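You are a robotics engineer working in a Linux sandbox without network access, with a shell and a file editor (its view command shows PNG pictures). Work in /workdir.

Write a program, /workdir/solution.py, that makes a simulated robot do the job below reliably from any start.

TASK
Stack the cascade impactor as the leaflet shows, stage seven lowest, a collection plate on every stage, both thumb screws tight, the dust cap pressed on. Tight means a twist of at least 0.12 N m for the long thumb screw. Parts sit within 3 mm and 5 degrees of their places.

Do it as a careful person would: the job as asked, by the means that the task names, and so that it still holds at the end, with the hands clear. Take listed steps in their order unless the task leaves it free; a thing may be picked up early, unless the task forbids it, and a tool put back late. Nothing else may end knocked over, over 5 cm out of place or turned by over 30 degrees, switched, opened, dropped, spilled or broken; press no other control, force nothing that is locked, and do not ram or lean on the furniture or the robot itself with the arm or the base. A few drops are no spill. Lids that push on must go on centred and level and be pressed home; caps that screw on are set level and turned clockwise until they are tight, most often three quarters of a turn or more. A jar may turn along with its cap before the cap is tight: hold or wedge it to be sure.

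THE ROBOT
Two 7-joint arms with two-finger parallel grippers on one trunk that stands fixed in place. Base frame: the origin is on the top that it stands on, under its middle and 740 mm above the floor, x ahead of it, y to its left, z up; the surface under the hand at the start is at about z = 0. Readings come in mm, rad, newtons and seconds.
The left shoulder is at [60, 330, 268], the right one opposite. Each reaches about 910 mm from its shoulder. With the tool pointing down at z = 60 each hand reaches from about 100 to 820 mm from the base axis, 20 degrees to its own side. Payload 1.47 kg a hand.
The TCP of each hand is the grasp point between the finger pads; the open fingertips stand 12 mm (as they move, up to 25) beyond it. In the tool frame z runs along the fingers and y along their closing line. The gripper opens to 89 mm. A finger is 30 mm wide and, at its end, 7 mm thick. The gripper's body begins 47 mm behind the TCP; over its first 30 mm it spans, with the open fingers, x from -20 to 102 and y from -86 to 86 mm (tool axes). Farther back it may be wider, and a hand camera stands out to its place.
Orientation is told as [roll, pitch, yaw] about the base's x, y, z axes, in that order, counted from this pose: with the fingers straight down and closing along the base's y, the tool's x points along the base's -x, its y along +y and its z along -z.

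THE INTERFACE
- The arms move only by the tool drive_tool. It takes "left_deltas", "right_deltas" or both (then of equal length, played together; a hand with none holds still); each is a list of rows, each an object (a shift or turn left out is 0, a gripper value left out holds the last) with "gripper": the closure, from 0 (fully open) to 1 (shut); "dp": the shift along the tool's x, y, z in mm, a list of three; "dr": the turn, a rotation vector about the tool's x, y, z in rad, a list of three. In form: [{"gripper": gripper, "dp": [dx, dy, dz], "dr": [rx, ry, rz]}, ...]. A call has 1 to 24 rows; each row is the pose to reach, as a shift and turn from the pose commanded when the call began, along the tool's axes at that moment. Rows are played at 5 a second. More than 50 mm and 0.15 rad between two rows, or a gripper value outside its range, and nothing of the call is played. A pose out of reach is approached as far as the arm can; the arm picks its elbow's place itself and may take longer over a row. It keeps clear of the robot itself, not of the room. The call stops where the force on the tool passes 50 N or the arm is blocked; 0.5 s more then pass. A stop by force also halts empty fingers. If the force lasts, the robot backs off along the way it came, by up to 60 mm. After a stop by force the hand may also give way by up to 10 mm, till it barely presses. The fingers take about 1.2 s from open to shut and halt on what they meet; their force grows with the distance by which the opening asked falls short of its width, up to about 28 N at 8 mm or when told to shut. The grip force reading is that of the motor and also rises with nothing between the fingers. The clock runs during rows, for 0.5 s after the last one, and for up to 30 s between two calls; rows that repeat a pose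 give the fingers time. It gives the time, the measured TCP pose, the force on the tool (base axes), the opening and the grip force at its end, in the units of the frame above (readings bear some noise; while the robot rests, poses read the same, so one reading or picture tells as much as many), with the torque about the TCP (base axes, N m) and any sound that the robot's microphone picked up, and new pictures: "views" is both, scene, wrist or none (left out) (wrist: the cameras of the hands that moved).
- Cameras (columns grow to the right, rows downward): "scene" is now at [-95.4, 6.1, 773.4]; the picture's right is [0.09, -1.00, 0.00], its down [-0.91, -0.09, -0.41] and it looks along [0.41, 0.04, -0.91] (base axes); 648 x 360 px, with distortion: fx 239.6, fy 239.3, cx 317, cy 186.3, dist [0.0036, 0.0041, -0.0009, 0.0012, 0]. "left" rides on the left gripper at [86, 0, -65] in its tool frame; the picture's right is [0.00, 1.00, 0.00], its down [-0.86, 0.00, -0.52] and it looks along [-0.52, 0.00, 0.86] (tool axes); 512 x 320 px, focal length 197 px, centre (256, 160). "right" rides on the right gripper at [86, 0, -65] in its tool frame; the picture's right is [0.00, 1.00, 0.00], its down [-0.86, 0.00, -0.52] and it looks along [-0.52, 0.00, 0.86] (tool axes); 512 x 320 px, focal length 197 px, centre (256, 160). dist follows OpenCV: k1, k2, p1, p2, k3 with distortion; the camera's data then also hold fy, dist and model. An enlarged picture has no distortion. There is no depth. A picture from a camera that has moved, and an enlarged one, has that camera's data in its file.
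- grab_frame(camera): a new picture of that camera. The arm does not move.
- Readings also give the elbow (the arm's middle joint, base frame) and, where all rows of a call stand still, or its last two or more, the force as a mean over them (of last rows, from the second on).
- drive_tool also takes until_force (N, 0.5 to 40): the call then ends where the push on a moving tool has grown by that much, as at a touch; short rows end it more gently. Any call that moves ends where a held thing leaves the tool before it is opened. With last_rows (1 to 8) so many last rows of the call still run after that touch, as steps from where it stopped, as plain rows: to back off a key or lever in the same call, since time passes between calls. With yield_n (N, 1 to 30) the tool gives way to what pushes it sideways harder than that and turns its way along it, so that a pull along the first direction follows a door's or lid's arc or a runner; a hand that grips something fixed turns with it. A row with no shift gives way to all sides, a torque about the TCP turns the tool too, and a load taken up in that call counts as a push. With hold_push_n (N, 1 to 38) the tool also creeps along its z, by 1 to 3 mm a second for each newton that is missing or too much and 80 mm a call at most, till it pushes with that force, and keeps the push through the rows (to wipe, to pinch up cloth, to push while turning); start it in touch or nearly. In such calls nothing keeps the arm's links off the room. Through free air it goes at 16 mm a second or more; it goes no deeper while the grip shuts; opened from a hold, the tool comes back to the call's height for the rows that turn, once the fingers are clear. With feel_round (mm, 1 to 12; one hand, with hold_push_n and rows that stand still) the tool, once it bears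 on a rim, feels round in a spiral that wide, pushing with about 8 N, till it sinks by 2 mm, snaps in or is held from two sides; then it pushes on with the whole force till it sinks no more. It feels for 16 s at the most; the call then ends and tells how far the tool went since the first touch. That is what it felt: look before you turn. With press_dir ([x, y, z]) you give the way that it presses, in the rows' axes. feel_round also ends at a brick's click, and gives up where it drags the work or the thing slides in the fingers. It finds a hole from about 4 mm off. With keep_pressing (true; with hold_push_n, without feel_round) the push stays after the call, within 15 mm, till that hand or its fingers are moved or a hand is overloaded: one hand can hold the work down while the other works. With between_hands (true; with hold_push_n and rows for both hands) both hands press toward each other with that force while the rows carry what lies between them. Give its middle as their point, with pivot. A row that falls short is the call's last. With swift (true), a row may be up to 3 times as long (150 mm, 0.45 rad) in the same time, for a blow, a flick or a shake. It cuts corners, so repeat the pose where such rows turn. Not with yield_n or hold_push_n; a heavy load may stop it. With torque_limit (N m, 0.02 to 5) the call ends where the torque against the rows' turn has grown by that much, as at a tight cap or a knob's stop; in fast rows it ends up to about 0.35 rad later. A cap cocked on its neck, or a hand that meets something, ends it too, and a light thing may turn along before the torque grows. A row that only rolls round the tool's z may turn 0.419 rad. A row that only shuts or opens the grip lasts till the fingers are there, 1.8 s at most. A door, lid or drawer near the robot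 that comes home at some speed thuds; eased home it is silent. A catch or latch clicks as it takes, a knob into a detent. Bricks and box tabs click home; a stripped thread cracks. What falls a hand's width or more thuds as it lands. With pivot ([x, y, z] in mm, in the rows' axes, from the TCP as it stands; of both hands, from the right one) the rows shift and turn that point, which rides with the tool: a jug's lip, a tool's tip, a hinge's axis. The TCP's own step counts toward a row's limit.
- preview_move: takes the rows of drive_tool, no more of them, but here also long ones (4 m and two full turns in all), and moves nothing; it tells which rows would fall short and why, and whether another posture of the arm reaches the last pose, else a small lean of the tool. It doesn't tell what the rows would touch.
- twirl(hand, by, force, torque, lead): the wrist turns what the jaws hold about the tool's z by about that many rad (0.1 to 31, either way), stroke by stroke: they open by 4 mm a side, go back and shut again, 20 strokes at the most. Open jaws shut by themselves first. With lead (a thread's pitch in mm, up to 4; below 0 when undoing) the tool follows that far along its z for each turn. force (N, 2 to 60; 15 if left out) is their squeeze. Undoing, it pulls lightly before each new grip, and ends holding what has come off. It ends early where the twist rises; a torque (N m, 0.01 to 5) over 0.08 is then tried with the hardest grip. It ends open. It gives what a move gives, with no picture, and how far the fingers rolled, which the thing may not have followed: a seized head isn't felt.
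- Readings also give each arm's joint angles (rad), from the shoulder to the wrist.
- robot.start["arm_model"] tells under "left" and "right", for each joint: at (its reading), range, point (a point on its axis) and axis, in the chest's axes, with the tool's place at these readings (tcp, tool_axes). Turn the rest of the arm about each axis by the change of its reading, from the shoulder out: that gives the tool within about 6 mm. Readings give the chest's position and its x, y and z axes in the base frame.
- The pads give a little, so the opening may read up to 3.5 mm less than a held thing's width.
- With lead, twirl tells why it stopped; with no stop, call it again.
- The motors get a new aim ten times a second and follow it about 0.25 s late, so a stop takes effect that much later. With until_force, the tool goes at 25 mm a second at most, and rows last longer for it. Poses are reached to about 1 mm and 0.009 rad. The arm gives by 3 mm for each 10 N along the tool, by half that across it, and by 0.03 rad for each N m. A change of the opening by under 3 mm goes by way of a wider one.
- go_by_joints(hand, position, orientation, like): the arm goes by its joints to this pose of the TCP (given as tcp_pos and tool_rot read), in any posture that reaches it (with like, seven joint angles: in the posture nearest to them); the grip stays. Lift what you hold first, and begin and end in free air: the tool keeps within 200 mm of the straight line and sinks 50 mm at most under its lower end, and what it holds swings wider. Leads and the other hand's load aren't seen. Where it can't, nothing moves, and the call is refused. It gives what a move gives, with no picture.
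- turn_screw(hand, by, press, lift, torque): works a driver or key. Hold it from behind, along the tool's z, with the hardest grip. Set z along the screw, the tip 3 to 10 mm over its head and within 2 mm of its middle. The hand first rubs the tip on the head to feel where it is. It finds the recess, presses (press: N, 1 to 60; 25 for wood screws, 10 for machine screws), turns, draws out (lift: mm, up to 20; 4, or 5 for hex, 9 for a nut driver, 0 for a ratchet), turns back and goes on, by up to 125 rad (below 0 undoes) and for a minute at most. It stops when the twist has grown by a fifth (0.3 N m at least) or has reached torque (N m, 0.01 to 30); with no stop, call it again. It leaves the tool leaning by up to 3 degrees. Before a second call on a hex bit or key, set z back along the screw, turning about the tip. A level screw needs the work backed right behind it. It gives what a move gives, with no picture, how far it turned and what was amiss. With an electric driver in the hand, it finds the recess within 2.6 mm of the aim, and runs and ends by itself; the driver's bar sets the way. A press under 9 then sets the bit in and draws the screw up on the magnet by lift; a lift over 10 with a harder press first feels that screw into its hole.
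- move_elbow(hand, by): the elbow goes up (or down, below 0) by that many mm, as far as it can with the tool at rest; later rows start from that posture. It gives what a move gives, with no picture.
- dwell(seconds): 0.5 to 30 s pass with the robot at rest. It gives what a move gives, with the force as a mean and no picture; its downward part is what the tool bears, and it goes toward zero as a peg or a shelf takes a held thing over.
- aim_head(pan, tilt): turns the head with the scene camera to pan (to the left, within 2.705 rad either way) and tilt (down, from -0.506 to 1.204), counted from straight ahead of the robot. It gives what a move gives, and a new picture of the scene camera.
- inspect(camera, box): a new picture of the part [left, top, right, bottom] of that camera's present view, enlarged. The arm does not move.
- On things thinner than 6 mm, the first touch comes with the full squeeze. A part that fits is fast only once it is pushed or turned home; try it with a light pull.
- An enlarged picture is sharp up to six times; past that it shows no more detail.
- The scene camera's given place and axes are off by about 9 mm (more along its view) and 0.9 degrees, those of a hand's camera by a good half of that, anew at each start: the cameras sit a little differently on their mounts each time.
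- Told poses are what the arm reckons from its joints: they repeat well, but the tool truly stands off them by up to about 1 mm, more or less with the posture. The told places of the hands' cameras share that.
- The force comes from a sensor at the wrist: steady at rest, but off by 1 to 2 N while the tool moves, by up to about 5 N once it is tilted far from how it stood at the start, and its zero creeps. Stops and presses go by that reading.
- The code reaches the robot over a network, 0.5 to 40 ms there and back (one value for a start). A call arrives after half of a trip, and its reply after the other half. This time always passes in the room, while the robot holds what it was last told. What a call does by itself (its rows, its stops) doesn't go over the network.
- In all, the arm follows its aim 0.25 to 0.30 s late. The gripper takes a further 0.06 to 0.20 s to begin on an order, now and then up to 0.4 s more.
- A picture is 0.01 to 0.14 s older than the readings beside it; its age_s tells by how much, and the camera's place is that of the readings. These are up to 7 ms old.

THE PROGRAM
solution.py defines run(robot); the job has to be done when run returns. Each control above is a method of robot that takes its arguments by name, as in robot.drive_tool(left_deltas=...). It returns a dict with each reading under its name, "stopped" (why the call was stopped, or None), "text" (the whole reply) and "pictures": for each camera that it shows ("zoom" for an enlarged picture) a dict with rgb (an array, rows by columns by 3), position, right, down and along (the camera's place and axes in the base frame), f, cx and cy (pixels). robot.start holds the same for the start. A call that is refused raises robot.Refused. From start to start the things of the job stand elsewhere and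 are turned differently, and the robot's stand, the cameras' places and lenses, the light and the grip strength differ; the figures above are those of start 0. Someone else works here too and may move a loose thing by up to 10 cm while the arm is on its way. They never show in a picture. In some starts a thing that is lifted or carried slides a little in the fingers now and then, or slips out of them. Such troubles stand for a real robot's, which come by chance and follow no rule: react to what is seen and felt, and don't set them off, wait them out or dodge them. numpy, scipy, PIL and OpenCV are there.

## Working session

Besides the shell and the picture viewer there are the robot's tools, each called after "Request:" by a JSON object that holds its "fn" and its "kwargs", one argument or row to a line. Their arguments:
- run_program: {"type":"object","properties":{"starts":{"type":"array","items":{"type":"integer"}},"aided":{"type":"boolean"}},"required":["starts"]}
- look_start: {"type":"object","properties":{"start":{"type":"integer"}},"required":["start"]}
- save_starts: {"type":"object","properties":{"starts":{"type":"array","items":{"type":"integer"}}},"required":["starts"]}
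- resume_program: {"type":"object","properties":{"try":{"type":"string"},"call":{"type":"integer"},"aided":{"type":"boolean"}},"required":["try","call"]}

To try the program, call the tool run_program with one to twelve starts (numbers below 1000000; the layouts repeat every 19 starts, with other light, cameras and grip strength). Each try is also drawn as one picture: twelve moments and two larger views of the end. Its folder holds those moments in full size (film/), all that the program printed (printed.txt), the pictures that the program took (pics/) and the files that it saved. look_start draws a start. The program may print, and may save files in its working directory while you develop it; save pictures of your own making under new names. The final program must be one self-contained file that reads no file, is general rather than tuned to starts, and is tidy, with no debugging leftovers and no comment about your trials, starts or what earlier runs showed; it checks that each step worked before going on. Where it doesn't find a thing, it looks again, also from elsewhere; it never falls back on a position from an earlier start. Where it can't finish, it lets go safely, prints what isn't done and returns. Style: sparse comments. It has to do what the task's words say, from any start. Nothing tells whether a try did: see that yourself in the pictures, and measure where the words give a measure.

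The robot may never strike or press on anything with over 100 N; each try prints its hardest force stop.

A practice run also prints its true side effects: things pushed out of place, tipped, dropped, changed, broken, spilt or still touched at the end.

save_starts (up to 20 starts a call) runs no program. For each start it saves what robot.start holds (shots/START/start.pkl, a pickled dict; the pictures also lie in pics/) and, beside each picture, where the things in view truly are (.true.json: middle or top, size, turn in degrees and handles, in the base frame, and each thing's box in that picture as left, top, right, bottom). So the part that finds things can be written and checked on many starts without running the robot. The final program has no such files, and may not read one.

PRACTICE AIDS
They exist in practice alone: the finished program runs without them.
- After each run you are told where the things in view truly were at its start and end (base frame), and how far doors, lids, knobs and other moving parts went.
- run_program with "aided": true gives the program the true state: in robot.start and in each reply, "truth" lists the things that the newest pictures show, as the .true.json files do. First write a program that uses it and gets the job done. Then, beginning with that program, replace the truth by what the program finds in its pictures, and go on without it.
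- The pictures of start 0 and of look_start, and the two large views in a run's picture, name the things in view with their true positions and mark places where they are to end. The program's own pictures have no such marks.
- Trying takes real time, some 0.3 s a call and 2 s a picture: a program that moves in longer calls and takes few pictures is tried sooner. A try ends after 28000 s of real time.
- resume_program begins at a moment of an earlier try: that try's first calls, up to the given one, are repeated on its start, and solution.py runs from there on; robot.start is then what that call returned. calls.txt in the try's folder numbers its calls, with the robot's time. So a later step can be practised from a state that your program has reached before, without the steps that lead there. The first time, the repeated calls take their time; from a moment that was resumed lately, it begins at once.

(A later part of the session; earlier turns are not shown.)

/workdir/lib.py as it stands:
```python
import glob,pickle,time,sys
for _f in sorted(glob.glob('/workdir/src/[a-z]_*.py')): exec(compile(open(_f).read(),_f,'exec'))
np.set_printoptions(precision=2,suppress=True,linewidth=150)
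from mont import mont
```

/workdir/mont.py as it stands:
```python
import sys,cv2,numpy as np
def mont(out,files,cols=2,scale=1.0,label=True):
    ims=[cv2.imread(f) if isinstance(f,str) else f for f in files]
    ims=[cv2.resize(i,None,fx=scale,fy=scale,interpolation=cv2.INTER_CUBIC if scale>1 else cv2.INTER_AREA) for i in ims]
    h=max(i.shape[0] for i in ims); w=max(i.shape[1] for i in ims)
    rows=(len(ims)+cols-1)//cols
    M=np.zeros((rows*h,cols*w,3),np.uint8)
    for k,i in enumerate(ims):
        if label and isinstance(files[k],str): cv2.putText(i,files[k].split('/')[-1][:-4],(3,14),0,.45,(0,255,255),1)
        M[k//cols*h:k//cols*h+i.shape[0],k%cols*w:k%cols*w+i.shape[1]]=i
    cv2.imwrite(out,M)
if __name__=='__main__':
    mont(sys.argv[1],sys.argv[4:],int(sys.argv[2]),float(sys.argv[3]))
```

Request:
{"fn": "run_program", "kwargs": {
  "starts": [209,210,211,212,213,214,215,216,217,218,219,220]
}}

```text
start 209: the program ran to its end; ended at 1074 s after 761 calls; force stops 0; side effects: none; picture: runs/030_start209/film.png
truly, at the start (base frame, mm): impactor base middle [274.0, 152.0, 38.0], turned -141.0 degrees; backup filter middle [224.0, -42.0, 5.0], turned 58.0 degrees; black jet stage middle [424.0, 207.0, 11.0], turned 10.0 degrees; collection plate middle [45.0, 236.0, 5.0], turned 32.0 degrees; purple jet stage middle [387.0, 61.0, 11.0], turned -44.0 degrees; collection plate middle [138.0, -143.0, 5.0], turned 95.0 degrees; blue jet stage middle [429.0, 472.0, 11.0], turned 144.0 degrees; collection plate middle [254.0, 285.0, 5.0], turned 144.0 degrees; green jet stage middle [350.0, -39.0, 11.0], turned -2.0 degrees; collection plate middle [110.0, 0.0, 5.0], turned -145.0 degrees; yellow jet stage middle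 [675.0, 303.0, 11.0], turned 86.0 degrees; collection plate middle [95.0, 183.0, 5.0], turned -157.0 degrees; orange jet stage middle [597.0, 479.0, 11.0], turned 103.0 degrees; collection plate middle [63.0, -68.0, 5.0], turned -26.0 degrees; red jet stage middle [598.0, 233.0, 11.0], turned -133.0 degrees; collection plate middle [139.0, 75.0, 5.0], turned -140.0 degrees
truly, at the end (base frame, mm): impactor base middle [274.0, 152.0, 38.0], turned -141.0 degrees; black jet stage middle [272.0, 154.0, 45.0], turned 10.0 degrees; purple jet stage middle [272.0, 155.0, 63.0], turned -59.0 degrees; blue jet stage middle [272.0, 155.0, 81.0], turned 84.0 degrees; green jet stage middle [272.0, 155.0, 99.0], turned -46.0 degrees; yellow jet stage middle [272.0, 155.0, 117.0], turned 42.0 degrees; orange jet stage middle [273.0, 155.0, 135.0], turned 43.0 degrees; red jet stage middle [272.0, 155.0, 153.0], turned -178.0 degrees; inlet cone middle [273.0, 155.0, 191.0], turned 128.0 degrees; clamp yoke middle [272.0, 155.0, 197.0], turned -141.0 degrees; long thumb screw middle [225.0, 117.0, 143.0], turned -164.0 degrees; long thumb screw middle [319.0, 191.0, 143.0], turned 135.0 degrees; dust cap middle [273.0, 155.0, 219.0], turned -28.0 degrees; leaflet middle [578.0, -37.0, 133.0], turned -136.0 degrees
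The impactor is assembled.

start 210: the program ran to its end; ended at 789 s after 547 calls; force stops 0; side effects: none; picture: runs/030_start210/film.png
truly, at the start (base frame, mm): impactor base middle [196.0, 150.0, 38.0], turned 135.0 degrees; backup filter middle [115.0, 62.0, 5.0], turned -46.0 degrees; black jet stage middle [405.0, 231.0, 11.0], turned 36.0 degrees; collection plate middle [256.0, 263.0, 5.0], turned 74.0 degrees; purple jet stage middle [313.0, 204.0, 11.0], turned -54.0 degrees; collection plate middle [296.0, -104.0, 5.0], turned 46.0 degrees; blue jet stage middle [469.0, 446.0, 11.0], turned 46.0 degrees; collection plate middle [-43.0, 73.0, 5.0], turned 128.0 degrees; green jet stage middle [620.0, 424.0, 11.0], turned -138.0 degrees; collection plate middle [70.0, 120.0, 5.0], turned 13.0 degrees; yellow jet stage middle [327.0, 348.0, 11.0], turned 25.0 degrees; collection plate middle [14.0, -224.0, 5.0], turned -68.0 degrees; orange jet stage middle [465.0, 324.0, 11.0], turned -110.0 degrees; collection plate middle [154.0, -37.0, 5.0], turned -71.0 degrees; red jet stage middle [549.0, 379.0, 11.0], turned 69.0 degrees; collection plate middle [538.0, 187.0, 5.0], turned -4.0 degrees
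truly, at the end (base frame, mm): impactor base middle [196.0, 150.0, 38.0], turned 135.0 degrees; backup filter middle [197.0, 152.0, 41.0], turned -31.0 degrees; black jet stage middle [359.0, 355.0, 22.0], turned 29.0 degrees; collection plate middle [256.0, 263.0, 5.0], turned 74.0 degrees; purple jet stage middle [313.0, 204.0, 11.0], turned -54.0 degrees; collection plate middle [296.0, -104.0, 5.0], turned 46.0 degrees; blue jet stage middle [469.0, 446.0, 11.0], turned 46.0 degrees; collection plate middle [-43.0, 73.0, 5.0], turned 128.0 degrees; green jet stage middle [620.0, 424.0, 11.0], turned -138.0 degrees; collection plate middle [70.0, 120.0, 5.0], turned 13.0 degrees; yellow jet stage middle [326.0, 349.0, 11.0], turned 24.0 degrees; collection plate middle [14.0, -224.0, 5.0], turned -68.0 degrees; orange jet stage middle [465.0, 324.0, 11.0], turned -110.0 degrees; collection plate middle [154.0, -37.0, 5.0], turned -71.0 degrees; red jet stage middle [549.0, 379.0, 11.0], turned 69.0 degrees; collection plate middle [538.0, 187.0, 5.0], turned -4.0 degrees
black stage: the black stage has slipped out
black stage: the black stage is nowhere to be seen
black stage: the black stage is nowhere to be seen
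black stage: the black stage is nowhere to be seen
black stage: the black stage is nowhere to be seen
black stage: the black stage is nowhere to be seen
Stopped: gave up after six attempts. Not done: black stage, plate, purple stage, plate, blue stage, plate, green stage, plate, yellow stage, plate, orange stage, plate, red stage, plate, cone, yoke, screw, screwing in, screw, screwing in, tightening, tightening, cap, pressing the cap.

start 211: the program ran to its end; ended at 1156 s after 828 calls; force stops 0; side effects: none; picture: runs/030_start211/film.png
truly, at the start (base frame, mm): impactor base middle [367.0, 368.0, 38.0], turned 48.0 degrees; backup filter middle [224.0, 282.0, 5.0], turned 170.0 degrees; black jet stage middle [570.0, 269.0, 11.0], turned -119.0 degrees; purple jet stage middle [341.0, 513.0, 11.0], turned 13.0 degrees; collection plate middle [134.0, 229.0, 5.0], turned -121.0 degrees; blue jet stage middle [378.0, 620.0, 11.0], turned -7.0 degrees; collection plate middle [271.0, 58.0, 5.0], turned -2.0 degrees; green jet stage middle [475.0, 290.0, 11.0], turned -128.0 degrees; collection plate middle [488.0, 202.0, 5.0], turned 42.0 degrees; yellow jet stage middle [577.0, 471.0, 11.0], turned -150.0 degrees; collection plate middle [32.0, -127.0, 5.0], turned 3.0 degrees; orange jet stage middle [622.0, 555.0, 11.0], turned -21.0 degrees; collection plate middle [435.0, 115.0, 5.0], turned 177.0 degrees; red jet stage middle [733.0, 387.0, 11.0], turned -37.0 degrees; collection plate middle [113.0, -147.0, 5.0], turned -61.0 degrees; inlet cone middle [514.0, 533.0, 31.0], turned -136.0 degrees
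truly, at the end (base frame, mm): impactor base middle [367.0, 368.0, 38.0], turned 48.0 degrees; black jet stage middle [369.0, 366.0, 45.0], turned -119.0 degrees; purple jet stage middle [368.0, 366.0, 63.0], turned -33.0 degrees; blue jet stage middle [368.0, 366.0, 81.0], turned -67.0 degrees; green jet stage middle [369.0, 367.0, 99.0], turned -113.0 degrees; yellow jet stage middle [369.0, 366.0, 117.0], turned -173.0 degrees; orange jet stage middle [368.0, 366.0, 135.0], turned -52.0 degrees; red jet stage middle [368.0, 366.0, 153.0], turned -37.0 degrees; inlet cone middle [368.0, 366.0, 191.0], turned -166.0 degrees; clamp yoke middle [369.0, 366.0, 197.0], turned 48.0 degrees; long thumb screw middle [328.0, 322.0, 143.0], turned -28.0 degrees; long thumb screw middle [409.0, 411.0, 143.0], turned -33.0 degrees; dust cap middle [368.0, 366.0, 219.0], turned -77.0 degrees
purple stage: the purple stage has slipped out
yellow stage: the yellow stage has slipped out
The impactor is assembled.

start 212: the program ran to its end; ended at 1191 s after 809 calls; force stops 0; side effects: none; picture: runs/030_start212/film.png
truly, at the start (base frame, mm): impactor base middle [169.0, 130.0, 38.0], turned -122.0 degrees; backup filter middle [376.0, 50.0, 5.0], turned -76.0 degrees; black jet stage middle [305.0, 385.0, 11.0], turned 84.0 degrees; collection plate middle [254.0, -18.0, 5.0], turned 106.0 degrees; collection plate middle [240.0, -167.0, 5.0], turned 171.0 degrees; collection plate middle [353.0, -44.0, 5.0], turned -120.0 degrees; green jet stage middle [365.0, 248.0, 11.0], turned -149.0 degrees; collection plate middle [295.0, 77.0, 5.0], turned 74.0 degrees; yellow jet stage middle [182.0, 298.0, 11.0], turned 130.0 degrees;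 collection plate middle [117.0, -62.0, 5.0], turned 9.0 degrees; orange jet stage middle [334.0, 514.0, 11.0], turned 100.0 degrees; collection plate middle [230.0, -108.0, 5.0], turned -88.0 degrees; red jet stage middle [279.0, 310.0, 11.0], turned -90.0 degrees; collection plate middle [420.0, -176.0, 5.0], turned 94.0 degrees; inlet cone middle [375.0, 129.0, 31.0], turned -153.0 degrees; clamp yoke middle [392.0, 385.0, 6.0], turned 88.0 degrees
truly, at the end (base frame, mm): impactor base middle [168.0, 130.0, 38.0], turned -122.0 degrees; black jet stage middle [166.0, 131.0, 45.0], turned -36.0 degrees; purple jet stage middle [166.0, 132.0, 63.0], turned -39.0 degrees; blue jet stage middle [166.0, 131.0, 81.0], turned 180.0 degrees; green jet stage middle [166.0, 131.0, 99.0], turned -149.0 degrees; yellow jet stage middle [166.0, 131.0, 117.0], turned 86.0 degrees; orange jet stage middle [166.0, 130.0, 135.0], turned 40.0 degrees; red jet stage middle [167.0, 130.0, 153.0], turned -89.0 degrees; inlet cone middle [167.0, 130.0, 191.0], turned 178.0 degrees; clamp yoke middle [166.0, 131.0, 197.0], turned -122.0 degrees; long thumb screw middle [198.0, 182.0, 143.0], turned -143.0 degrees; long thumb screw middle [134.0, 80.0, 143.0], turned -17.0 degrees; dust cap middle [167.0, 130.0, 219.0], turned 133.0 degrees
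screw: the screw has slipped out
The impactor is assembled.

start 213: the program ran to its end; ended at 1116 s after 763 calls; force stops 0; side effects: none; picture: runs/030_start213/film.png
truly, at the start (base frame, mm): impactor base middle [260.0, 164.0, 38.0], turned -130.0 degrees; backup filter middle [124.0, -14.0, 5.0], turned -28.0 degrees; black jet stage middle [401.0, 248.0, 11.0], turned 133.0 degrees; collection plate middle [195.0, -81.0, 5.0], turned 147.0 degrees; purple jet stage middle [349.0, 413.0, 11.0], turned -138.0 degrees; collection plate middle [233.0, -156.0, 5.0], turned 33.0 degrees; blue jet stage middle [267.0, 349.0, 11.0], turned -28.0 degrees; collection plate middle [285.0, -95.0, 5.0], turned -43.0 degrees; green jet stage middle [204.0, 285.0, 11.0], turned -132.0 degrees; collection plate middle [441.0, 190.0, 5.0], turned 157.0 degrees; yellow jet stage middle [567.0, 165.0, 11.0], turned -66.0 degrees; collection plate middle [114.0, 237.0, 5.0], turned -11.0 degrees; orange jet stage middle [443.0, 347.0, 11.0], turned 134.0 degrees; collection plate middle [121.0, -121.0, 5.0], turned -43.0 degrees; red jet stage middle [621.0, 386.0, 11.0], turned -5.0 degrees; collection plate middle [35.0, 177.0, 5.0], turned -84.0 degrees
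truly, at the end (base frame, mm): impactor base middle [260.0, 163.0, 38.0], turned -130.0 degrees; black jet stage middle [258.0, 165.0, 45.0], turned 104.0 degrees; purple jet stage middle [258.0, 164.0, 63.0], turned 132.0 degrees; blue jet stage middle [258.0, 164.0, 81.0], turned -43.0 degrees; green jet stage middle [258.0, 164.0, 99.0], turned -102.0 degrees; yellow jet stage middle [259.0, 164.0, 117.0], turned -125.0 degrees; orange jet stage middle [259.0, 164.0, 135.0], turned 89.0 degrees; red jet stage middle [259.0, 164.0, 153.0], turned -56.0 degrees; inlet cone middle [259.0, 164.0, 191.0], turned -96.0 degrees; clamp yoke middle [258.0, 164.0, 197.0], turned -130.0 degrees; long thumb screw middle [296.0, 211.0, 143.0], turned -14.0 degrees; long thumb screw middle [219.0, 119.0, 143.0], turned -113.0 degrees; dust cap middle [259.0, 164.0, 219.0], turned 5.0 degrees
red stage: the red stage has slipped out
The impactor is assembled.

start 214: the program ran to its end; ended at 1235 s after 844 calls; force stops 0; side effects: none; picture: runs/030_start214/film.png
truly, at the start (base frame, mm): impactor base middle [202.0, -53.0, 38.0], turned -93.0 degrees; backup filter middle [380.0, -108.0, 5.0], turned -163.0 degrees; black jet stage middle [295.0, 215.0, 11.0], turned 28.0 degrees; collection plate middle [94.0, -209.0, 5.0], turned 149.0 degrees; purple jet stage middle [196.0, 253.0, 11.0], turned -74.0 degrees; blue jet stage middle [171.0, 390.0, 11.0], turned 21.0 degrees; collection plate middle [358.0, -351.0, 5.0], turned -127.0 degrees; green jet stage middle [418.0, 103.0, 11.0], turned 90.0 degrees; collection plate middle [212.0, -252.0, 5.0], turned -108.0 degrees; yellow jet stage middle [91.0, 147.0, 11.0], turned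 -155.0 degrees; collection plate middle [58.0, -122.0, 5.0], turned -96.0 degrees; orange jet stage middle [384.0, 280.0, 11.0], turned 87.0 degrees; collection plate middle [254.0, -394.0, 5.0], turned 167.0 degrees; red jet stage middle [225.0, 100.0, 11.0], turned -80.0 degrees; collection plate middle [190.0, -331.0, 5.0], turned 3.0 degrees; inlet cone middle [503.0, 130.0, 31.0], turned 43.0 degrees
truly, at the end (base frame, mm): impactor base middle [202.0, -54.0, 38.0], turned -93.0 degrees; black jet stage middle [200.0, -54.0, 45.0], turned 49.0 degrees; purple jet stage middle [201.0, -54.0, 63.0], turned -29.0 degrees; blue jet stage middle [201.0, -54.0, 81.0], turned -92.0 degrees; green jet stage middle [201.0, -54.0, 99.0], turned 151.0 degrees; yellow jet stage middle [201.0, -54.0, 117.0], turned -141.0 degrees; orange jet stage middle [201.0, -54.0, 135.0], turned 28.0 degrees; red jet stage middle [201.0, -54.0, 153.0], turned -50.0 degrees; inlet cone middle [201.0, -54.0, 191.0], turned 46.0 degrees; clamp yoke middle [200.0, -53.0, 197.0], turned 87.0 degrees; long thumb screw middle [197.0, -113.0, 143.0], turned 81.0 degrees; long thumb screw middle [203.0, 6.0, 143.0], turned -15.0 degrees; dust cap middle [201.0, -54.0, 219.0], turned 74.0 degrees
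plate: the plate has slipped out
The impactor is assembled.

start 215: the program ran to its end; ended at 1128 s after 816 calls; force stops 0; side effects: none; picture: runs/030_start215/film.png
truly, at the start (base frame, mm): impactor base middle [338.0, -305.0, 38.0], turned -51.0 degrees; backup filter middle [677.0, -371.0, 5.0], turned -177.0 degrees; black jet stage middle [199.0, -87.0, 11.0], turned -45.0 degrees; collection plate middle [426.0, -72.0, 5.0], turned -39.0 degrees; purple jet stage middle [200.0, -187.0, 11.0], turned 53.0 degrees; collection plate middle [480.0, -391.0, 5.0], turned 148.0 degrees; blue jet stage middle [185.0, 74.0, 11.0], turned -20.0 degrees; collection plate middle [463.0, -470.0, 5.0], turned 116.0 degrees; green jet stage middle [371.0, -124.0, 11.0], turned -153.0 degrees; collection plate middle [250.0, -472.0, 5.0], turned -98.0 degrees; yellow jet stage middle [0.0, -144.0, 11.0], turned 117.0 degrees; collection plate middle [556.0, -353.0, 5.0], turned -66.0 degrees; orange jet stage middle [106.0, -34.0, 11.0], turned -106.0 degrees; collection plate middle [672.0, -491.0, 5.0], turned 19.0 degrees; red jet stage middle [198.0, -376.0, 11.0], turned -88.0 degrees; collection plate middle [340.0, -514.0, 5.0], turned 172.0 degrees
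truly, at the end (base frame, mm): impactor base middle [338.0, -305.0, 38.0], turned -50.0 degrees; black jet stage middle [336.0, -307.0, 45.0], turned -134.0 degrees; purple jet stage middle [336.0, -307.0, 63.0], turned 53.0 degrees; blue jet stage middle [337.0, -307.0, 81.0], turned -108.0 degrees; green jet stage middle [337.0, -307.0, 99.0], turned 175.0 degrees; yellow jet stage middle [337.0, -307.0, 117.0], turned 73.0 degrees; orange jet stage middle [337.0, -308.0, 135.0], turned 176.0 degrees; red jet stage middle [338.0, -308.0, 153.0], turned -72.0 degrees; inlet cone middle [337.0, -308.0, 191.0], turned -32.0 degrees; clamp yoke middle [336.0, -307.0, 197.0], turned -50.0 degrees; long thumb screw middle [297.0, -261.0, 143.0], turned 11.0 degrees; long thumb screw middle [374.0, -353.0, 143.0], turned -69.0 degrees; dust cap middle [337.0, -308.0, 220.0], turned 175.0 degrees; leaflet middle [641.0, -63.0, 133.0], turned -49.0 degrees
The impactor is assembled.

start 216: the program ran to its end; ended at 1154 s after 786 calls; force stops 0; side effects: none; picture: runs/030_start216/film.png
truly, at the start (base frame, mm): impactor base middle [313.0, 238.0, 38.0], turned -135.0 degrees; backup filter middle [216.0, 323.0, 5.0], turned -38.0 degrees; black jet stage middle [281.0, 403.0, 11.0], turned -147.0 degrees; collection plate middle [172.0, 132.0, 5.0], turned -57.0 degrees; purple jet stage middle [451.0, 118.0, 11.0], turned -19.0 degrees; collection plate middle [289.0, 56.0, 5.0], turned 121.0 degrees; blue jet stage middle [480.0, 504.0, 11.0], turned -129.0 degrees; collection plate middle [254.0, -37.0, 5.0], turned -158.0 degrees; green jet stage middle [688.0, 463.0, 11.0], turned -39.0 degrees; collection plate middle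 [57.0, 173.0, 5.0], turned 108.0 degrees; yellow jet stage middle [592.0, 344.0, 11.0], turned -1.0 degrees; collection plate middle [100.0, -158.0, 5.0], turned 57.0 degrees; orange jet stage middle [570.0, 461.0, 11.0], turned 46.0 degrees; collection plate middle [-7.0, 208.0, 5.0], turned -40.0 degrees; red jet stage middle [491.0, 296.0, 11.0], turned -104.0 degrees; collection plate middle [529.0, 188.0, 5.0], turned -37.0 degrees
truly, at the end (base frame, mm): impactor base middle [314.0, 237.0, 38.0], turned -135.0 degrees; black jet stage middle [312.0, 239.0, 45.0], turned -177.0 degrees; purple jet stage middle [312.0, 238.0, 63.0], turned -124.0 degrees; blue jet stage middle [312.0, 238.0, 81.0], turned -174.0 degrees; green jet stage middle [312.0, 238.0, 99.0], turned -69.0 degrees; yellow jet stage middle [312.0, 238.0, 117.0], turned -16.0 degrees; orange jet stage middle [313.0, 238.0, 135.0], turned 16.0 degrees; red jet stage middle [312.0, 238.0, 153.0], turned -74.0 degrees; inlet cone middle [312.0, 238.0, 191.0], turned 18.0 degrees; clamp yoke middle [312.0, 239.0, 197.0], turned -135.0 degrees; long thumb screw middle [354.0, 282.0, 143.0], turned -136.0 degrees; long thumb screw middle [269.0, 197.0, 143.0], turned -89.0 degrees; dust cap middle [312.0, 238.0, 219.0], turned -102.0 degrees; screw stand middle [153.0, 29.0, 30.0], turned -51.0 degrees
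The impactor is assembled.

start 217: the program ran to its end; ended at 1503 s after 1029 calls; force stops 0; side effects: none; picture: runs/030_start217/film.png
truly, at the start (base frame, mm): impactor base middle [175.0, 354.0, 38.0], turned 89.0 degrees; backup filter middle [178.0, 173.0, 5.0], turned 145.0 degrees; black jet stage middle [362.0, 683.0, 11.0], turned -96.0 degrees; collection plate middle [80.0, -61.0, 5.0], turned -153.0 degrees; collection plate middle [164.0, -23.0, 5.0], turned -27.0 degrees; collection plate middle [299.0, -126.0, 5.0], turned -120.0 degrees; green jet stage middle [360.0, 183.0, 11.0], turned 178.0 degrees; collection plate middle [77.0, -205.0, 5.0], turned 124.0 degrees; yellow jet stage middle [76.0, 543.0, 11.0], turned -60.0 degrees; collection plate middle [286.0, 6.0, 5.0], turned -54.0 degrees; collection plate middle [67.0, 183.0, 5.0], turned -170.0 degrees; red jet stage middle [252.0, 155.0, 11.0], turned 175.0 degrees; collection plate middle [355.0, 55.0, 5.0], turned 25.0 degrees; inlet cone middle [368.0, 543.0, 31.0], turned 23.0 degrees; clamp yoke middle [352.0, 385.0, 6.0], turned 152.0 degrees; long thumb screw middle [156.0, -133.0, 86.0], turned -82.0 degrees
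truly, at the end (base frame, mm): impactor base middle [207.0, 332.0, 38.0], turned 88.0 degrees; black jet stage middle [210.0, 332.0, 45.0], turned 118.0 degrees; collection plate middle [209.0, 332.0, 167.0], turned -124.0 degrees; purple jet stage middle [210.0, 333.0, 63.0], turned -42.0 degrees; blue jet stage middle [210.0, 333.0, 81.0], turned 11.0 degrees; green jet stage middle [210.0, 332.0, 99.0], turned 164.0 degrees; yellow jet stage middle [210.0, 332.0, 117.0], turned -150.0 degrees; orange jet stage middle [210.0, 331.0, 135.0], turned -108.0 degrees; red jet stage middle [209.0, 331.0, 153.0], turned -170.0 degrees; inlet cone middle [423.0, 454.0, 20.0], turned 37.0 degrees; clamp yoke middle [352.0, 385.0, 6.0], turned 152.0 degrees; long thumb screw middle [156.0, -133.0, 86.0], turned -82.0 degrees; long thumb screw middle [224.0, -123.0, 86.0], turned -82.0 degrees; dust cap middle [320.0, 263.0, 8.0], turned 34.0 degrees
orange stage: the orange stage has slipped out
cone: the cone has slipped out
cone: the cone is nowhere to be seen
cone: the cone is nowhere to be seen
cone: the cone is nowhere to be seen
cone: the cone is nowhere to be seen
cone: the cone is nowhere to be seen
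Stopped: gave up after six attempts. Not done: cone, yoke, screw, screwing in, screw, screwing in, tightening, tightening, cap, pressing the cap.

start 218: the program ran to its end; ended at 1127 s after 797 calls; force stops 0; side effects: none; picture: runs/030_start218/film.png
truly, at the start (base frame, mm): impactor base middle [226.0, 129.0, 38.0], turned -95.0 degrees; backup filter middle [297.0, -75.0, 5.0], turned 56.0 degrees; black jet stage middle [120.0, 120.0, 11.0], turned -95.0 degrees; collection plate middle [226.0, -105.0, 5.0], turned -67.0 degrees; purple jet stage middle [111.0, -23.0, 11.0], turned -124.0 degrees; collection plate middle [330.0, -222.0, 5.0], turned 99.0 degrees; blue jet stage middle [495.0, 323.0, 11.0], turned -95.0 degrees; collection plate middle [332.0, -313.0, 5.0], turned 179.0 degrees; green jet stage middle [385.0, 163.0, 11.0], turned 54.0 degrees; collection plate middle [297.0, -150.0, 5.0], turned -99.0 degrees; yellow jet stage middle [315.0, 271.0, 11.0], turned -85.0 degrees; collection plate middle [128.0, -127.0, 5.0], turned 91.0 degrees; orange jet stage middle [307.0, 552.0, 11.0], turned 143.0 degrees; collection plate middle [161.0, -358.0, 5.0], turned 65.0 degrees; collection plate middle [391.0, 22.0, 5.0], turned 29.0 degrees; inlet cone middle [307.0, 373.0, 31.0], turned -49.0 degrees
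truly, at the end (base frame, mm): impactor base middle [226.0, 128.0, 38.0], turned -95.0 degrees; black jet stage middle [224.0, 128.0, 45.0], turned 175.0 degrees; purple jet stage middle [224.0, 128.0, 63.0], turned 146.0 degrees; blue jet stage middle [224.0, 127.0, 81.0], turned 115.0 degrees; green jet stage middle [224.0, 127.0, 99.0], turned 39.0 degrees; yellow jet stage middle [224.0, 127.0, 117.0], turned -56.0 degrees; orange jet stage middle [224.0, 127.0, 135.0], turned 53.0 degrees; red jet stage middle [224.0, 127.0, 153.0], turned 40.0 degrees; inlet cone middle [224.0, 127.0, 191.0], turned -109.0 degrees; clamp yoke middle [224.0, 128.0, 197.0], turned -95.0 degrees; long thumb screw middle [218.0, 69.0, 143.0], turned -135.0 degrees; long thumb screw middle [228.0, 188.0, 143.0], turned -68.0 degrees; dust cap middle [224.0, 127.0, 219.0], turned 76.0 degrees; leaflet middle [575.0, 53.0, 133.0], turned -99.0 degrees
The impactor is assembled.

start 219: the program ran to its end; ended at 1068 s after 716 calls; force stops 0; side effects: none; picture: runs/030_start219/film.png
truly, at the start (base frame, mm): impactor base middle [290.0, 271.0, 38.0], turned -108.0 degrees; backup filter middle [345.0, 87.0, 5.0], turned -26.0 degrees; black jet stage middle [688.0, 429.0, 11.0], turned -114.0 degrees; collection plate middle [505.0, 137.0, 5.0], turned 110.0 degrees; purple jet stage middle [325.0, 468.0, 11.0], turned -123.0 degrees; collection plate middle [289.0, 33.0, 5.0], turned -83.0 degrees; blue jet stage middle [518.0, 605.0, 11.0], turned -46.0 degrees; collection plate middle [-138.0, 59.0, 5.0], turned 5.0 degrees; green jet stage middle [550.0, 214.0, 11.0], turned 8.0 degrees; collection plate middle [245.0, 107.0, 5.0],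 turned 58.0 degrees; yellow jet stage middle [441.0, 524.0, 11.0], turned -35.0 degrees; collection plate middle [403.0, 45.0, 5.0], turned -83.0 degrees; orange jet stage middle [425.0, 377.0, 11.0], turned -76.0 degrees; collection plate middle [44.0, 132.0, 5.0], turned 126.0 degrees; red jet stage middle [525.0, 328.0, 11.0], turned 66.0 degrees; collection plate middle [291.0, -87.0, 5.0], turned -134.0 degrees
truly, at the end (base frame, mm): impactor base middle [290.0, 271.0, 38.0], turned -108.0 degrees; black jet stage middle [288.0, 272.0, 45.0], turned -99.0 degrees; purple jet stage middle [289.0, 272.0, 63.0], turned -139.0 degrees; blue jet stage middle [289.0, 271.0, 81.0], turned -91.0 degrees; green jet stage middle [289.0, 271.0, 99.0], turned 8.0 degrees; yellow jet stage middle [289.0, 271.0, 117.0], turned -81.0 degrees; orange jet stage middle [289.0, 270.0, 135.0], turned -106.0 degrees; red jet stage middle [289.0, 270.0, 153.0], turned 51.0 degrees; inlet cone middle [289.0, 270.0, 191.0], turned 7.0 degrees; clamp yoke middle [288.0, 271.0, 197.0], turned -108.0 degrees; long thumb screw middle [306.0, 329.0, 143.0], turned -36.0 degrees; long thumb screw middle [270.0, 215.0, 143.0], turned -96.0 degrees; dust cap middle [289.0, 270.0, 220.0], turned -95.0 degrees
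The impactor is assembled.

start 220: the program ran to its end; ended at 1105 s after 746 calls; force stops 0; side effects: none; picture: runs/030_start220/film.png
truly, at the start (base frame, mm): impactor base middle [322.0, 229.0, 38.0], turned -142.0 degrees; backup filter middle [134.0, 264.0, 5.0], turned 131.0 degrees; black jet stage middle [466.0, 532.0, 11.0], turned 74.0 degrees; collection plate middle [85.0, 149.0, 5.0], turned -168.0 degrees; purple jet stage middle [447.0, 420.0, 11.0], turned 39.0 degrees; collection plate middle [243.0, 297.0, 5.0], turned -28.0 degrees; blue jet stage middle [606.0, 255.0, 11.0], turned 163.0 degrees; collection plate middle [286.0, 56.0, 5.0], turned -122.0 degrees; green jet stage middle [474.0, 314.0, 11.0], turned -24.0 degrees; collection plate middle [356.0, -36.0, 5.0], turned -77.0 degrees; yellow jet stage middle [275.0, 391.0, 11.0], turned -127.0 degrees; collection plate middle [390.0, 36.0, 5.0], turned -94.0 degrees; orange jet stage middle [598.0, 491.0, 11.0], turned 7.0 degrees; collection plate middle [-48.0, 103.0, 5.0], turned -128.0 degrees; red jet stage middle [471.0, 121.0, 11.0], turned 117.0 degrees; collection plate middle [218.0, 100.0, 5.0], turned 22.0 degrees
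truly, at the end (base frame, mm): impactor base middle [322.0, 229.0, 38.0], turned -142.0 degrees; black jet stage middle [320.0, 231.0, 45.0], turned 30.0 degrees; purple jet stage middle [320.0, 230.0, 63.0], turned 10.0 degrees; blue jet stage middle [320.0, 230.0, 81.0], turned 164.0 degrees; green jet stage middle [320.0, 230.0, 99.0], turned -69.0 degrees; yellow jet stage middle [320.0, 230.0, 117.0], turned -141.0 degrees; orange jet stage middle [321.0, 230.0, 135.0], turned -22.0 degrees; red jet stage middle [320.0, 230.0, 153.0], turned 102.0 degrees; inlet cone middle [321.0, 230.0, 191.0], turned 51.0 degrees; clamp yoke middle [321.0, 231.0, 197.0], turned -142.0 degrees; long thumb screw middle [368.0, 268.0, 143.0], turned -131.0 degrees; long thumb screw middle [273.0, 194.0, 143.0], turned -111.0 degrees; dust cap middle [321.0, 230.0, 219.0], turned -160.0 degrees; leaflet middle [558.0, -93.0, 133.0], turned -143.0 degrees
screw: the screw has slipped out
The impactor is assembled.
```

View /workdir/runs/030_start210/film.png

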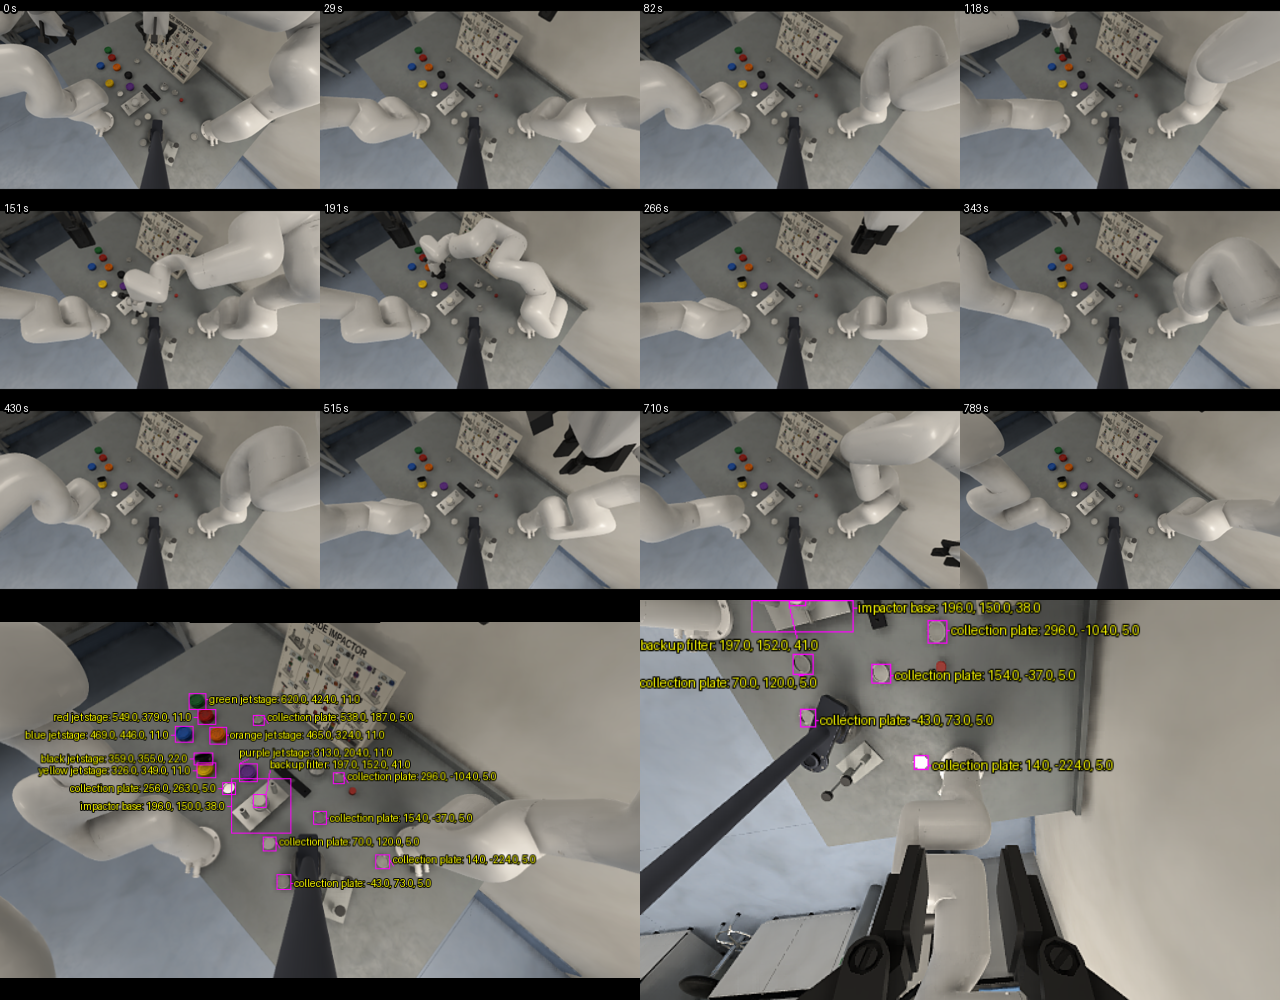

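View /workdir/runs/030_start217/film.png

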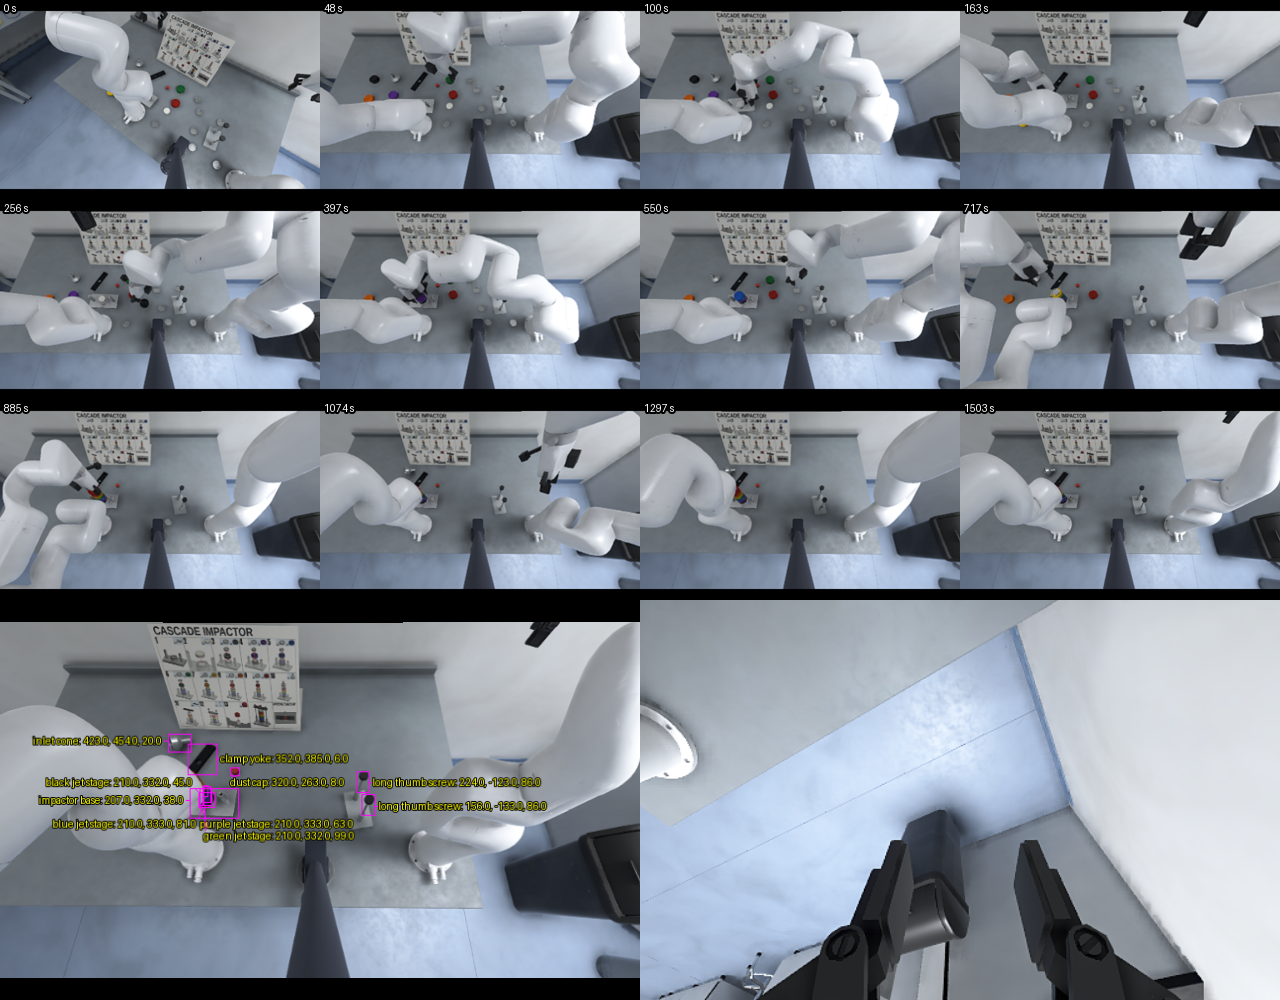

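```bash
cd /workdir; cp solution.py tmp/final_v1.py; cat vw.py | head -40; cat lg.sh; grep -n "left the tool" runs/0[2-3]*/calls.txt | cut -c1-260 | head -60
```

```text
from lib import *
def load(run):
    V=pickle.load(open(glob.glob(f'runs/{run}/views.pkl')[0],'rb'))
    for d in V:
        d['view']=v=View(d['position'],d['axes'],d['f'],d['centre'],cv2.imdecode(d['png'],1));v.tool=d['tool'];v.close=v.f>200
    return V
def show(V,cols=4,scale=.7,out='tmp/m.png'):
    ims=[]
    for d in V:
        im=d['view'].rgb[...,::-1].astype(np.uint8).copy();cv2.putText(im,f"{d['n']} {d['tag']}",(3,18),0,.6,(0,255,255),1);ims.append(im)
    mont(out,ims,cols,scale)
if __name__=='__main__':
    V=load(sys.argv[1]);a=sys.argv[2:]
    show([d for d in V if d['tag'] in a or str(d['n']) in a or any('-' in x and int(x.split('-')[0])<=d['n']<=int(x.split('-')[1]) for x in a)])
#!/bin/bash
# lg.sh run from to [width]
awk -v a=$2 -v b=$3 '$1+0>=a && $1+0<=b' runs/$1/debug.txt | sed 's/the force on the tool changed by as much as was asked.*/touch/; s/array(//g; s/  */ /g' | sed "s/hardest press of base, trunk or arm so far: [0-9]* N | stops so far: [0-9]*//" | grep -v "STATE\|\(left\|right\) $" | cut -c1-${4:-210}
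```

```bash
cd /workdir && ls runs/030_start210 runs/030_start210/pics | head -30; head -5 runs/030_start210/calls.txt | cut -c1-300; grep -c . runs/030_start210/calls.txt; grep -h "slipped" runs/*/printed.txt | sort | uniq -c | sort -rn
```

```text
runs/030_start210:
calls.txt
film
film.png
pics
printed.txt
solution.py

runs/030_start210/pics:
000_left.json
000_left.png
000_right.json
000_right.png
000_scene.json
000_scene.png
006_scene.json
006_scene.png
007_zoom.json
007_zoom.png
008_zoom.json
008_zoom.png
009_zoom.json
009_zoom.png
010_zoom.json
010_zoom.png
011_zoom.json
011_zoom.png
012_zoom.json
012_zoom.png
013_zoom.json
1 1.4 s go_by_joints
2 5.1 s go_by_joints
3 6.6 s go_by_joints
4 9.9 s go_by_joints
5 11.0 s aim_head
547
      4 screw: the screw has slipped out
      3 yoke: the yoke has slipped out
      3 yellow stage: the yellow stage has slipped out
      3 plate: the plate has slipped out
      2 purple stage: the purple stage has slipped out
      2 orange stage: the orange stage has slipped out
      2 green stage: the green stage has slipped out
      2 black stage: the black stage has slipped out
      1 red stage: the red stage has slipped out
      1 cone: the cone has slipped out
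      1 <run_path>.Trouble: the yellow stage has slipped out
      1     raise Trouble(f'the {load.thing.name} has slipped out')
```

```bash
cd /workdir && cat dev/hooks.py; ls dev; cat dev/full.py; cat lib.py | head -60; cat st.py
```

```text
import pickle,time,traceback,sys
np.set_printoptions(precision=2,suppress=True,linewidth=400,legacy='1.25')
_log=open('debug.txt','w');_V=[];_S={'n':0,'truth':None}
def DEBUG(*a): print(_S['n'],*[round(float(x),2) if isinstance(x,(float,np.floating)) else x for x in a],file=_log,flush=True)
_call=Arm.call
def _c(self,control,**a):
    try: r=_call(self,control,**a)
    except Blocked as e:
        DEBUG('REFUSED',self.hand,str(e)[:90],self.joints,np.array(a.get('like',0)));raise
    except Dropped as e:
        _S['n']+=1;DEBUG('DROPPED',control,self.hand,e,self.pose[0]);raise
    _S['n']+=1
    x=[l for l in r['text'].split('\n') if l and not l.startswith(('left_','right_','chest','head','time','truth')) and 'joints allow' not in l and 'f, cx and cy' not in l and 'every row is in reach' not in l]
    if x and control!='grab_frame': DEBUG('   *',control,self.hand,' | '.join(x)[:400])
    if r.get('truth') and control=='grab_frame': _S['truth']=r['truth']
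    return r
Arm.call=_c
_pic=Arm.picture
def _p(self,box=None):
    v=_pic(self,box);f=sys._getframe(1)
    if f.f_code.co_name=='close_up': f=f.f_back
    _V.append(dict(n=_S['n'],tag=f.f_code.co_name,hand=self.hand,position=v.position,axes=v.axes,f=v.f,centre=v.centre,tool=v.tool,offset=self.camera_offsets[-1],truth=_S['truth'] if box is None else None,
        load=self.load and (self.load.thing.name,self.load.at,self.load.axes),png=cv2.imencode('.png',v.rgb.astype(np.uint8))[1]))
    return v
Arm.picture=_p
def _save(j):
    pickle.dump(_V,open('views.pkl','wb'))
    print('cpu %.0f'%time.process_time())
_K={k.name:k for k in (BASE,STAGE,PLATE,FILTER,CONE,YOKE,SCREW,CAP)}
def _t(t): return {**t.__dict__,'kind':t.kind.name}
def _u(d):
    t=Thing(_K[d['kind']],d['at']);t.__dict__.update({**d,'kind':t.kind});return t
def _state(j):
    s=dict(things=[_t(t) for t in j.things],stack=[_t(t) for t in j.stack],rest={k:getattr(j,k) for k in('fixtures','screw_stand','cells','unseen','on_table')},
      arms=[dict(d={k:getattr(a,k) for k in('aim','opening','mount','calibrated','camera_offsets')},load=a.load and (_t(a.load.thing),a.load.at,a.load.axes)) for a in j.arms],
      readings={k:v for k,v in j.readings.items() if k not in('pictures','truth')},n=_S['n'])
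    pickle.dump(s,open(f"state{_S['n']}.pkl",'wb'));return 'STATE'
def _restore(robot,s):
    pic=dict(position=np.zeros(3),right=[1.,0,0],down=[0,1.,0],along=[0,0,1.],f=197.0,cx=256,cy=160,rgb=np.zeros((320,512,3),np.uint8))
    robot.start.update({**s['readings'],**robot.start,'pictures':{'left':pic,'right':pic}})
    j=Job(robot);j.things=[_u(d) for d in s['things']];j.stack=[_u(d) for d in s['stack']];j.__dict__.update(s['rest']);_S['n']=s['n']
    for a,d in zip(j.arms,s['arms']):
        a.__dict__.update(d['d'])
        if d['load']: a.load=Load(_u(d['load'][0]),(np.zeros(3),np.eye(3)),*d['load'][1:])
    return j
def truth(j,arm):
    r=arm.call('inspect',camera=arm.hand,box=[216,150,296,250])
    DEBUG('T',*[(t['name'][-5:],*map(int,t['centre'][:2]),int(t['yaw']),t['tilt'],*map(int,t['foot_top_z'])) for t in r.get('truth',[]) if t['name'][-4:] in('crew','yoke','cone',' cap','base')])
_MISS=[]
def MISS(): return _MISS.pop(0) if _MISS else 0
first.py
full.py
hooks.py
jumps.py
lookup.py
prep.py
probe.py
replay.py
screw1.py
screw2.py
screw3.py
shape.py
survey.py
_run=run;_J=[]
_init=Job.__init__
def _i(self,robot): _init(self,robot);_J.append(self)
Job.__init__=_i
def side_view(j):
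    b=j.base;poses=[(b.at+190*heading(a)+190*UP,down(a+np.pi,-0.75),0) for a in b.yaw+np.array([1.2,1.57,1.9,-1.2,-1.57,-1.9])]
    arm=j.reach(lambda:j.plan(j.arms,poses,hand_spheres(89),0),89).arm
    arm.close_up(b.at+grid([-60,60],[-60,60],[0,230]));arm.close_up(b.at+grid([-50,50],[-50,50],[205]))
def run(robot):
    try:
        _run(robot)
        j=_J[0];r=j.call('grab_frame',camera=min(j.arms,key=lambda a:apart(a.pose[0],j.base.at)).hand)
        DEBUG('END',*[(t['name'][:3],*map(int,t['centre'][:2]),t['tilt'],int(t['foot_top_z'][0])) for t in sorted(r.get('truth',[]),key=lambda t:t['foot_top_z'][0])])
        if SIDE_VIEW: side_view(j)
    except Exception: print(traceback.format_exc()[-500:])
    _save(None)
SIDE_VIEW=False
import glob,pickle,time,sys
for _f in sorted(glob.glob('/workdir/src/[a-z]_*.py')): exec(compile(open(_f).read(),_f,'exec'))
np.set_printoptions(precision=2,suppress=True,linewidth=150)
from mont import mont
from lib import *
import lib
lib.DEBUG=DEBUG=lambda *a:print('   D',*a)
_K={k.name:k for k in (BASE,STAGE,PLATE,FILTER,CONE,YOKE,SCREW,CAP)}
def _u(d):
    t=Thing(_K[d['kind']],d['at']);t.__dict__.update({**d,'kind':t.kind});return t
class R0: pass
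def restore(run,n,verbose=True):
    s=pickle.load(open(f'runs/{run}/state{n}.pkl','rb'));r=R0()
    pic=dict(position=np.zeros(3),right=[1.,0,0],down=[0,1.,0],along=[0,0,1.],f=197.0,cx=256,cy=160,rgb=np.zeros((320,512,3),np.uint8))
    r.start={**s['readings'],'pictures':{'left':pic,'right':pic}}
    j=Job(r);j.things=[_u(d) for d in s['things']];j.stack=[_u(d) for d in s['stack']];j.__dict__.update(s['rest'])
    for a,d in zip(j.arms,s['arms']):
        a.__dict__.update(d['d'])
        def jump(q,a=a):
            if verbose: print('jump',a.hand,a.joints,'->',q)
            j.readings[a.hand+'_joint angles']=q;p,ax=tool_pose(a.hand,q);j.readings[a.hand+'_tcp_pos']=p;a.aim=p,ax
            j.readings[a.hand+'_tool_rot']=Rotation.from_matrix(ax@DOWN).as_euler('xyz')
        a.jump=jump
    return j
def states(run): return sorted(int(p.split('state')[-1][:-4]) for p in glob.glob(f'runs/{run}/state*.pkl'))
```

```bash
cd /workdir && grep -H DROPPED runs/*/debug.txt | cut -c1-200; for r in 030_start210 030_start217 030_start211 030_start212 030_start213 030_start214 030_start220; do echo == $r; grep -n -B7 "dwell" runs/$r/calls.txt | cut -d- -f2- | cut -d: -f2- | tr '\n' ';'; echo; done
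```

```text
runs/026_start111/debug.txt:346 DROPPED drive_tool left the orange stage has slipped out [581.3 280.3  91.9]
runs/026_start119/debug.txt:360 DROPPED drive_tool right the yellow stage has slipped out [ 91.4 146.5 140.7]
runs/026_start122/debug.txt:508 DROPPED drive_tool left the green stage has slipped out [360.3 183.9 140.9]
runs/026_start122/debug.txt:863 DROPPED drive_tool left the yoke has slipped out [375.2 496.3  78.1]
runs/027_start137/debug.txt:131 DROPPED drive_tool right the black stage has slipped out [401.1 248.8 140. ]
runs/027_start160/debug.txt:475 DROPPED drive_tool right the green stage has slipped out [360.6 183.5  87.1]
runs/029_start179/debug.txt:271 DROPPED drive_tool left the purple stage has slipped out [247.3 529.7  99.7]
runs/029_start188/debug.txt:426 DROPPED drive_tool left the yellow stage has slipped out [ 12.  478.3 108.9]
runs/029_start198/debug.txt:327 DROPPED go_by_joints right the plate has slipped out [224.1 320.5 211.9]
runs/029_start198/debug.txt:747 DROPPED drive_tool left the yoke has slipped out [351.4 385.4 110. ]
runs/029_start198/debug.txt:778 DROPPED drive_tool left the yoke has slipped out [349.5 386.7 135.8]
== 030_start210
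142 184.8 s preview_move;143 185.5 s drive_tool;144 186.9 s drive_tool;145 189.3 s drive_tool;146 190.9 s drive_tool;147 193.4 s drive_tool;148 194.6 s go_by_joints;149 196.6 s dwell;
== 030_start217
508 720.1 s inspect;509 720.2 s preview_move;510 721.0 s drive_tool;511 722.4 s drive_tool;512 724.7 s drive_tool;513 726.3 s drive_tool;514 728.1 s drive_tool;515 730.1 s dwell;-;682 972.6 s inspect;683 972.7 s preview_move;684 973.5 s drive_tool;685 974.8 s drive_tool;686 977.2 s drive_tool;687 978.8 s drive_tool;688 982.3 s drive_tool;689 984.3 s dwell;
== 030_start211
167 204.0 s preview_move;168 204.8 s drive_tool;169 206.1 s drive_tool;170 208.5 s drive_tool;171 210.0 s drive_tool;172 212.6 s drive_tool;173 213.8 s go_by_joints;174 215.8 s dwell;-;335 419.4 s inspect;336 419.4 s preview_move;337 420.2 s drive_tool;338 421.6 s drive_tool;339 423.9 s drive_tool;340 425.5 s drive_tool;341 427.7 s drive_tool;342 429.7 s dwell;
== 030_start212
585 780.6 s preview_move;586 781.4 s drive_tool;587 782.8 s drive_tool;588 783.8 s drive_tool;589 786.4 s drive_tool;590 787.8 s drive_tool;591 789.6 s drive_tool;592 791.7 s dwell;
== 030_start213
373 484.5 s inspect;374 484.6 s preview_move;375 485.4 s drive_tool;376 486.8 s drive_tool;377 489.1 s drive_tool;378 491.1 s drive_tool;379 493.2 s drive_tool;380 495.3 s dwell;
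== 030_start214
514 679.6 s inspect;515 679.7 s preview_move;516 680.6 s drive_tool;517 682.8 s drive_tool;518 685.4 s drive_tool;519 687.0 s drive_tool;520 689.1 s drive_tool;521 691.1 s dwell;
== 030_start220
577 792.8 s preview_move;578 793.6 s drive_tool;579 794.8 s drive_tool;580 795.8 s drive_tool;581 798.3 s drive_tool;582 799.9 s drive_tool;583 801.9 s drive_tool;584 803.9 s dwell;
```

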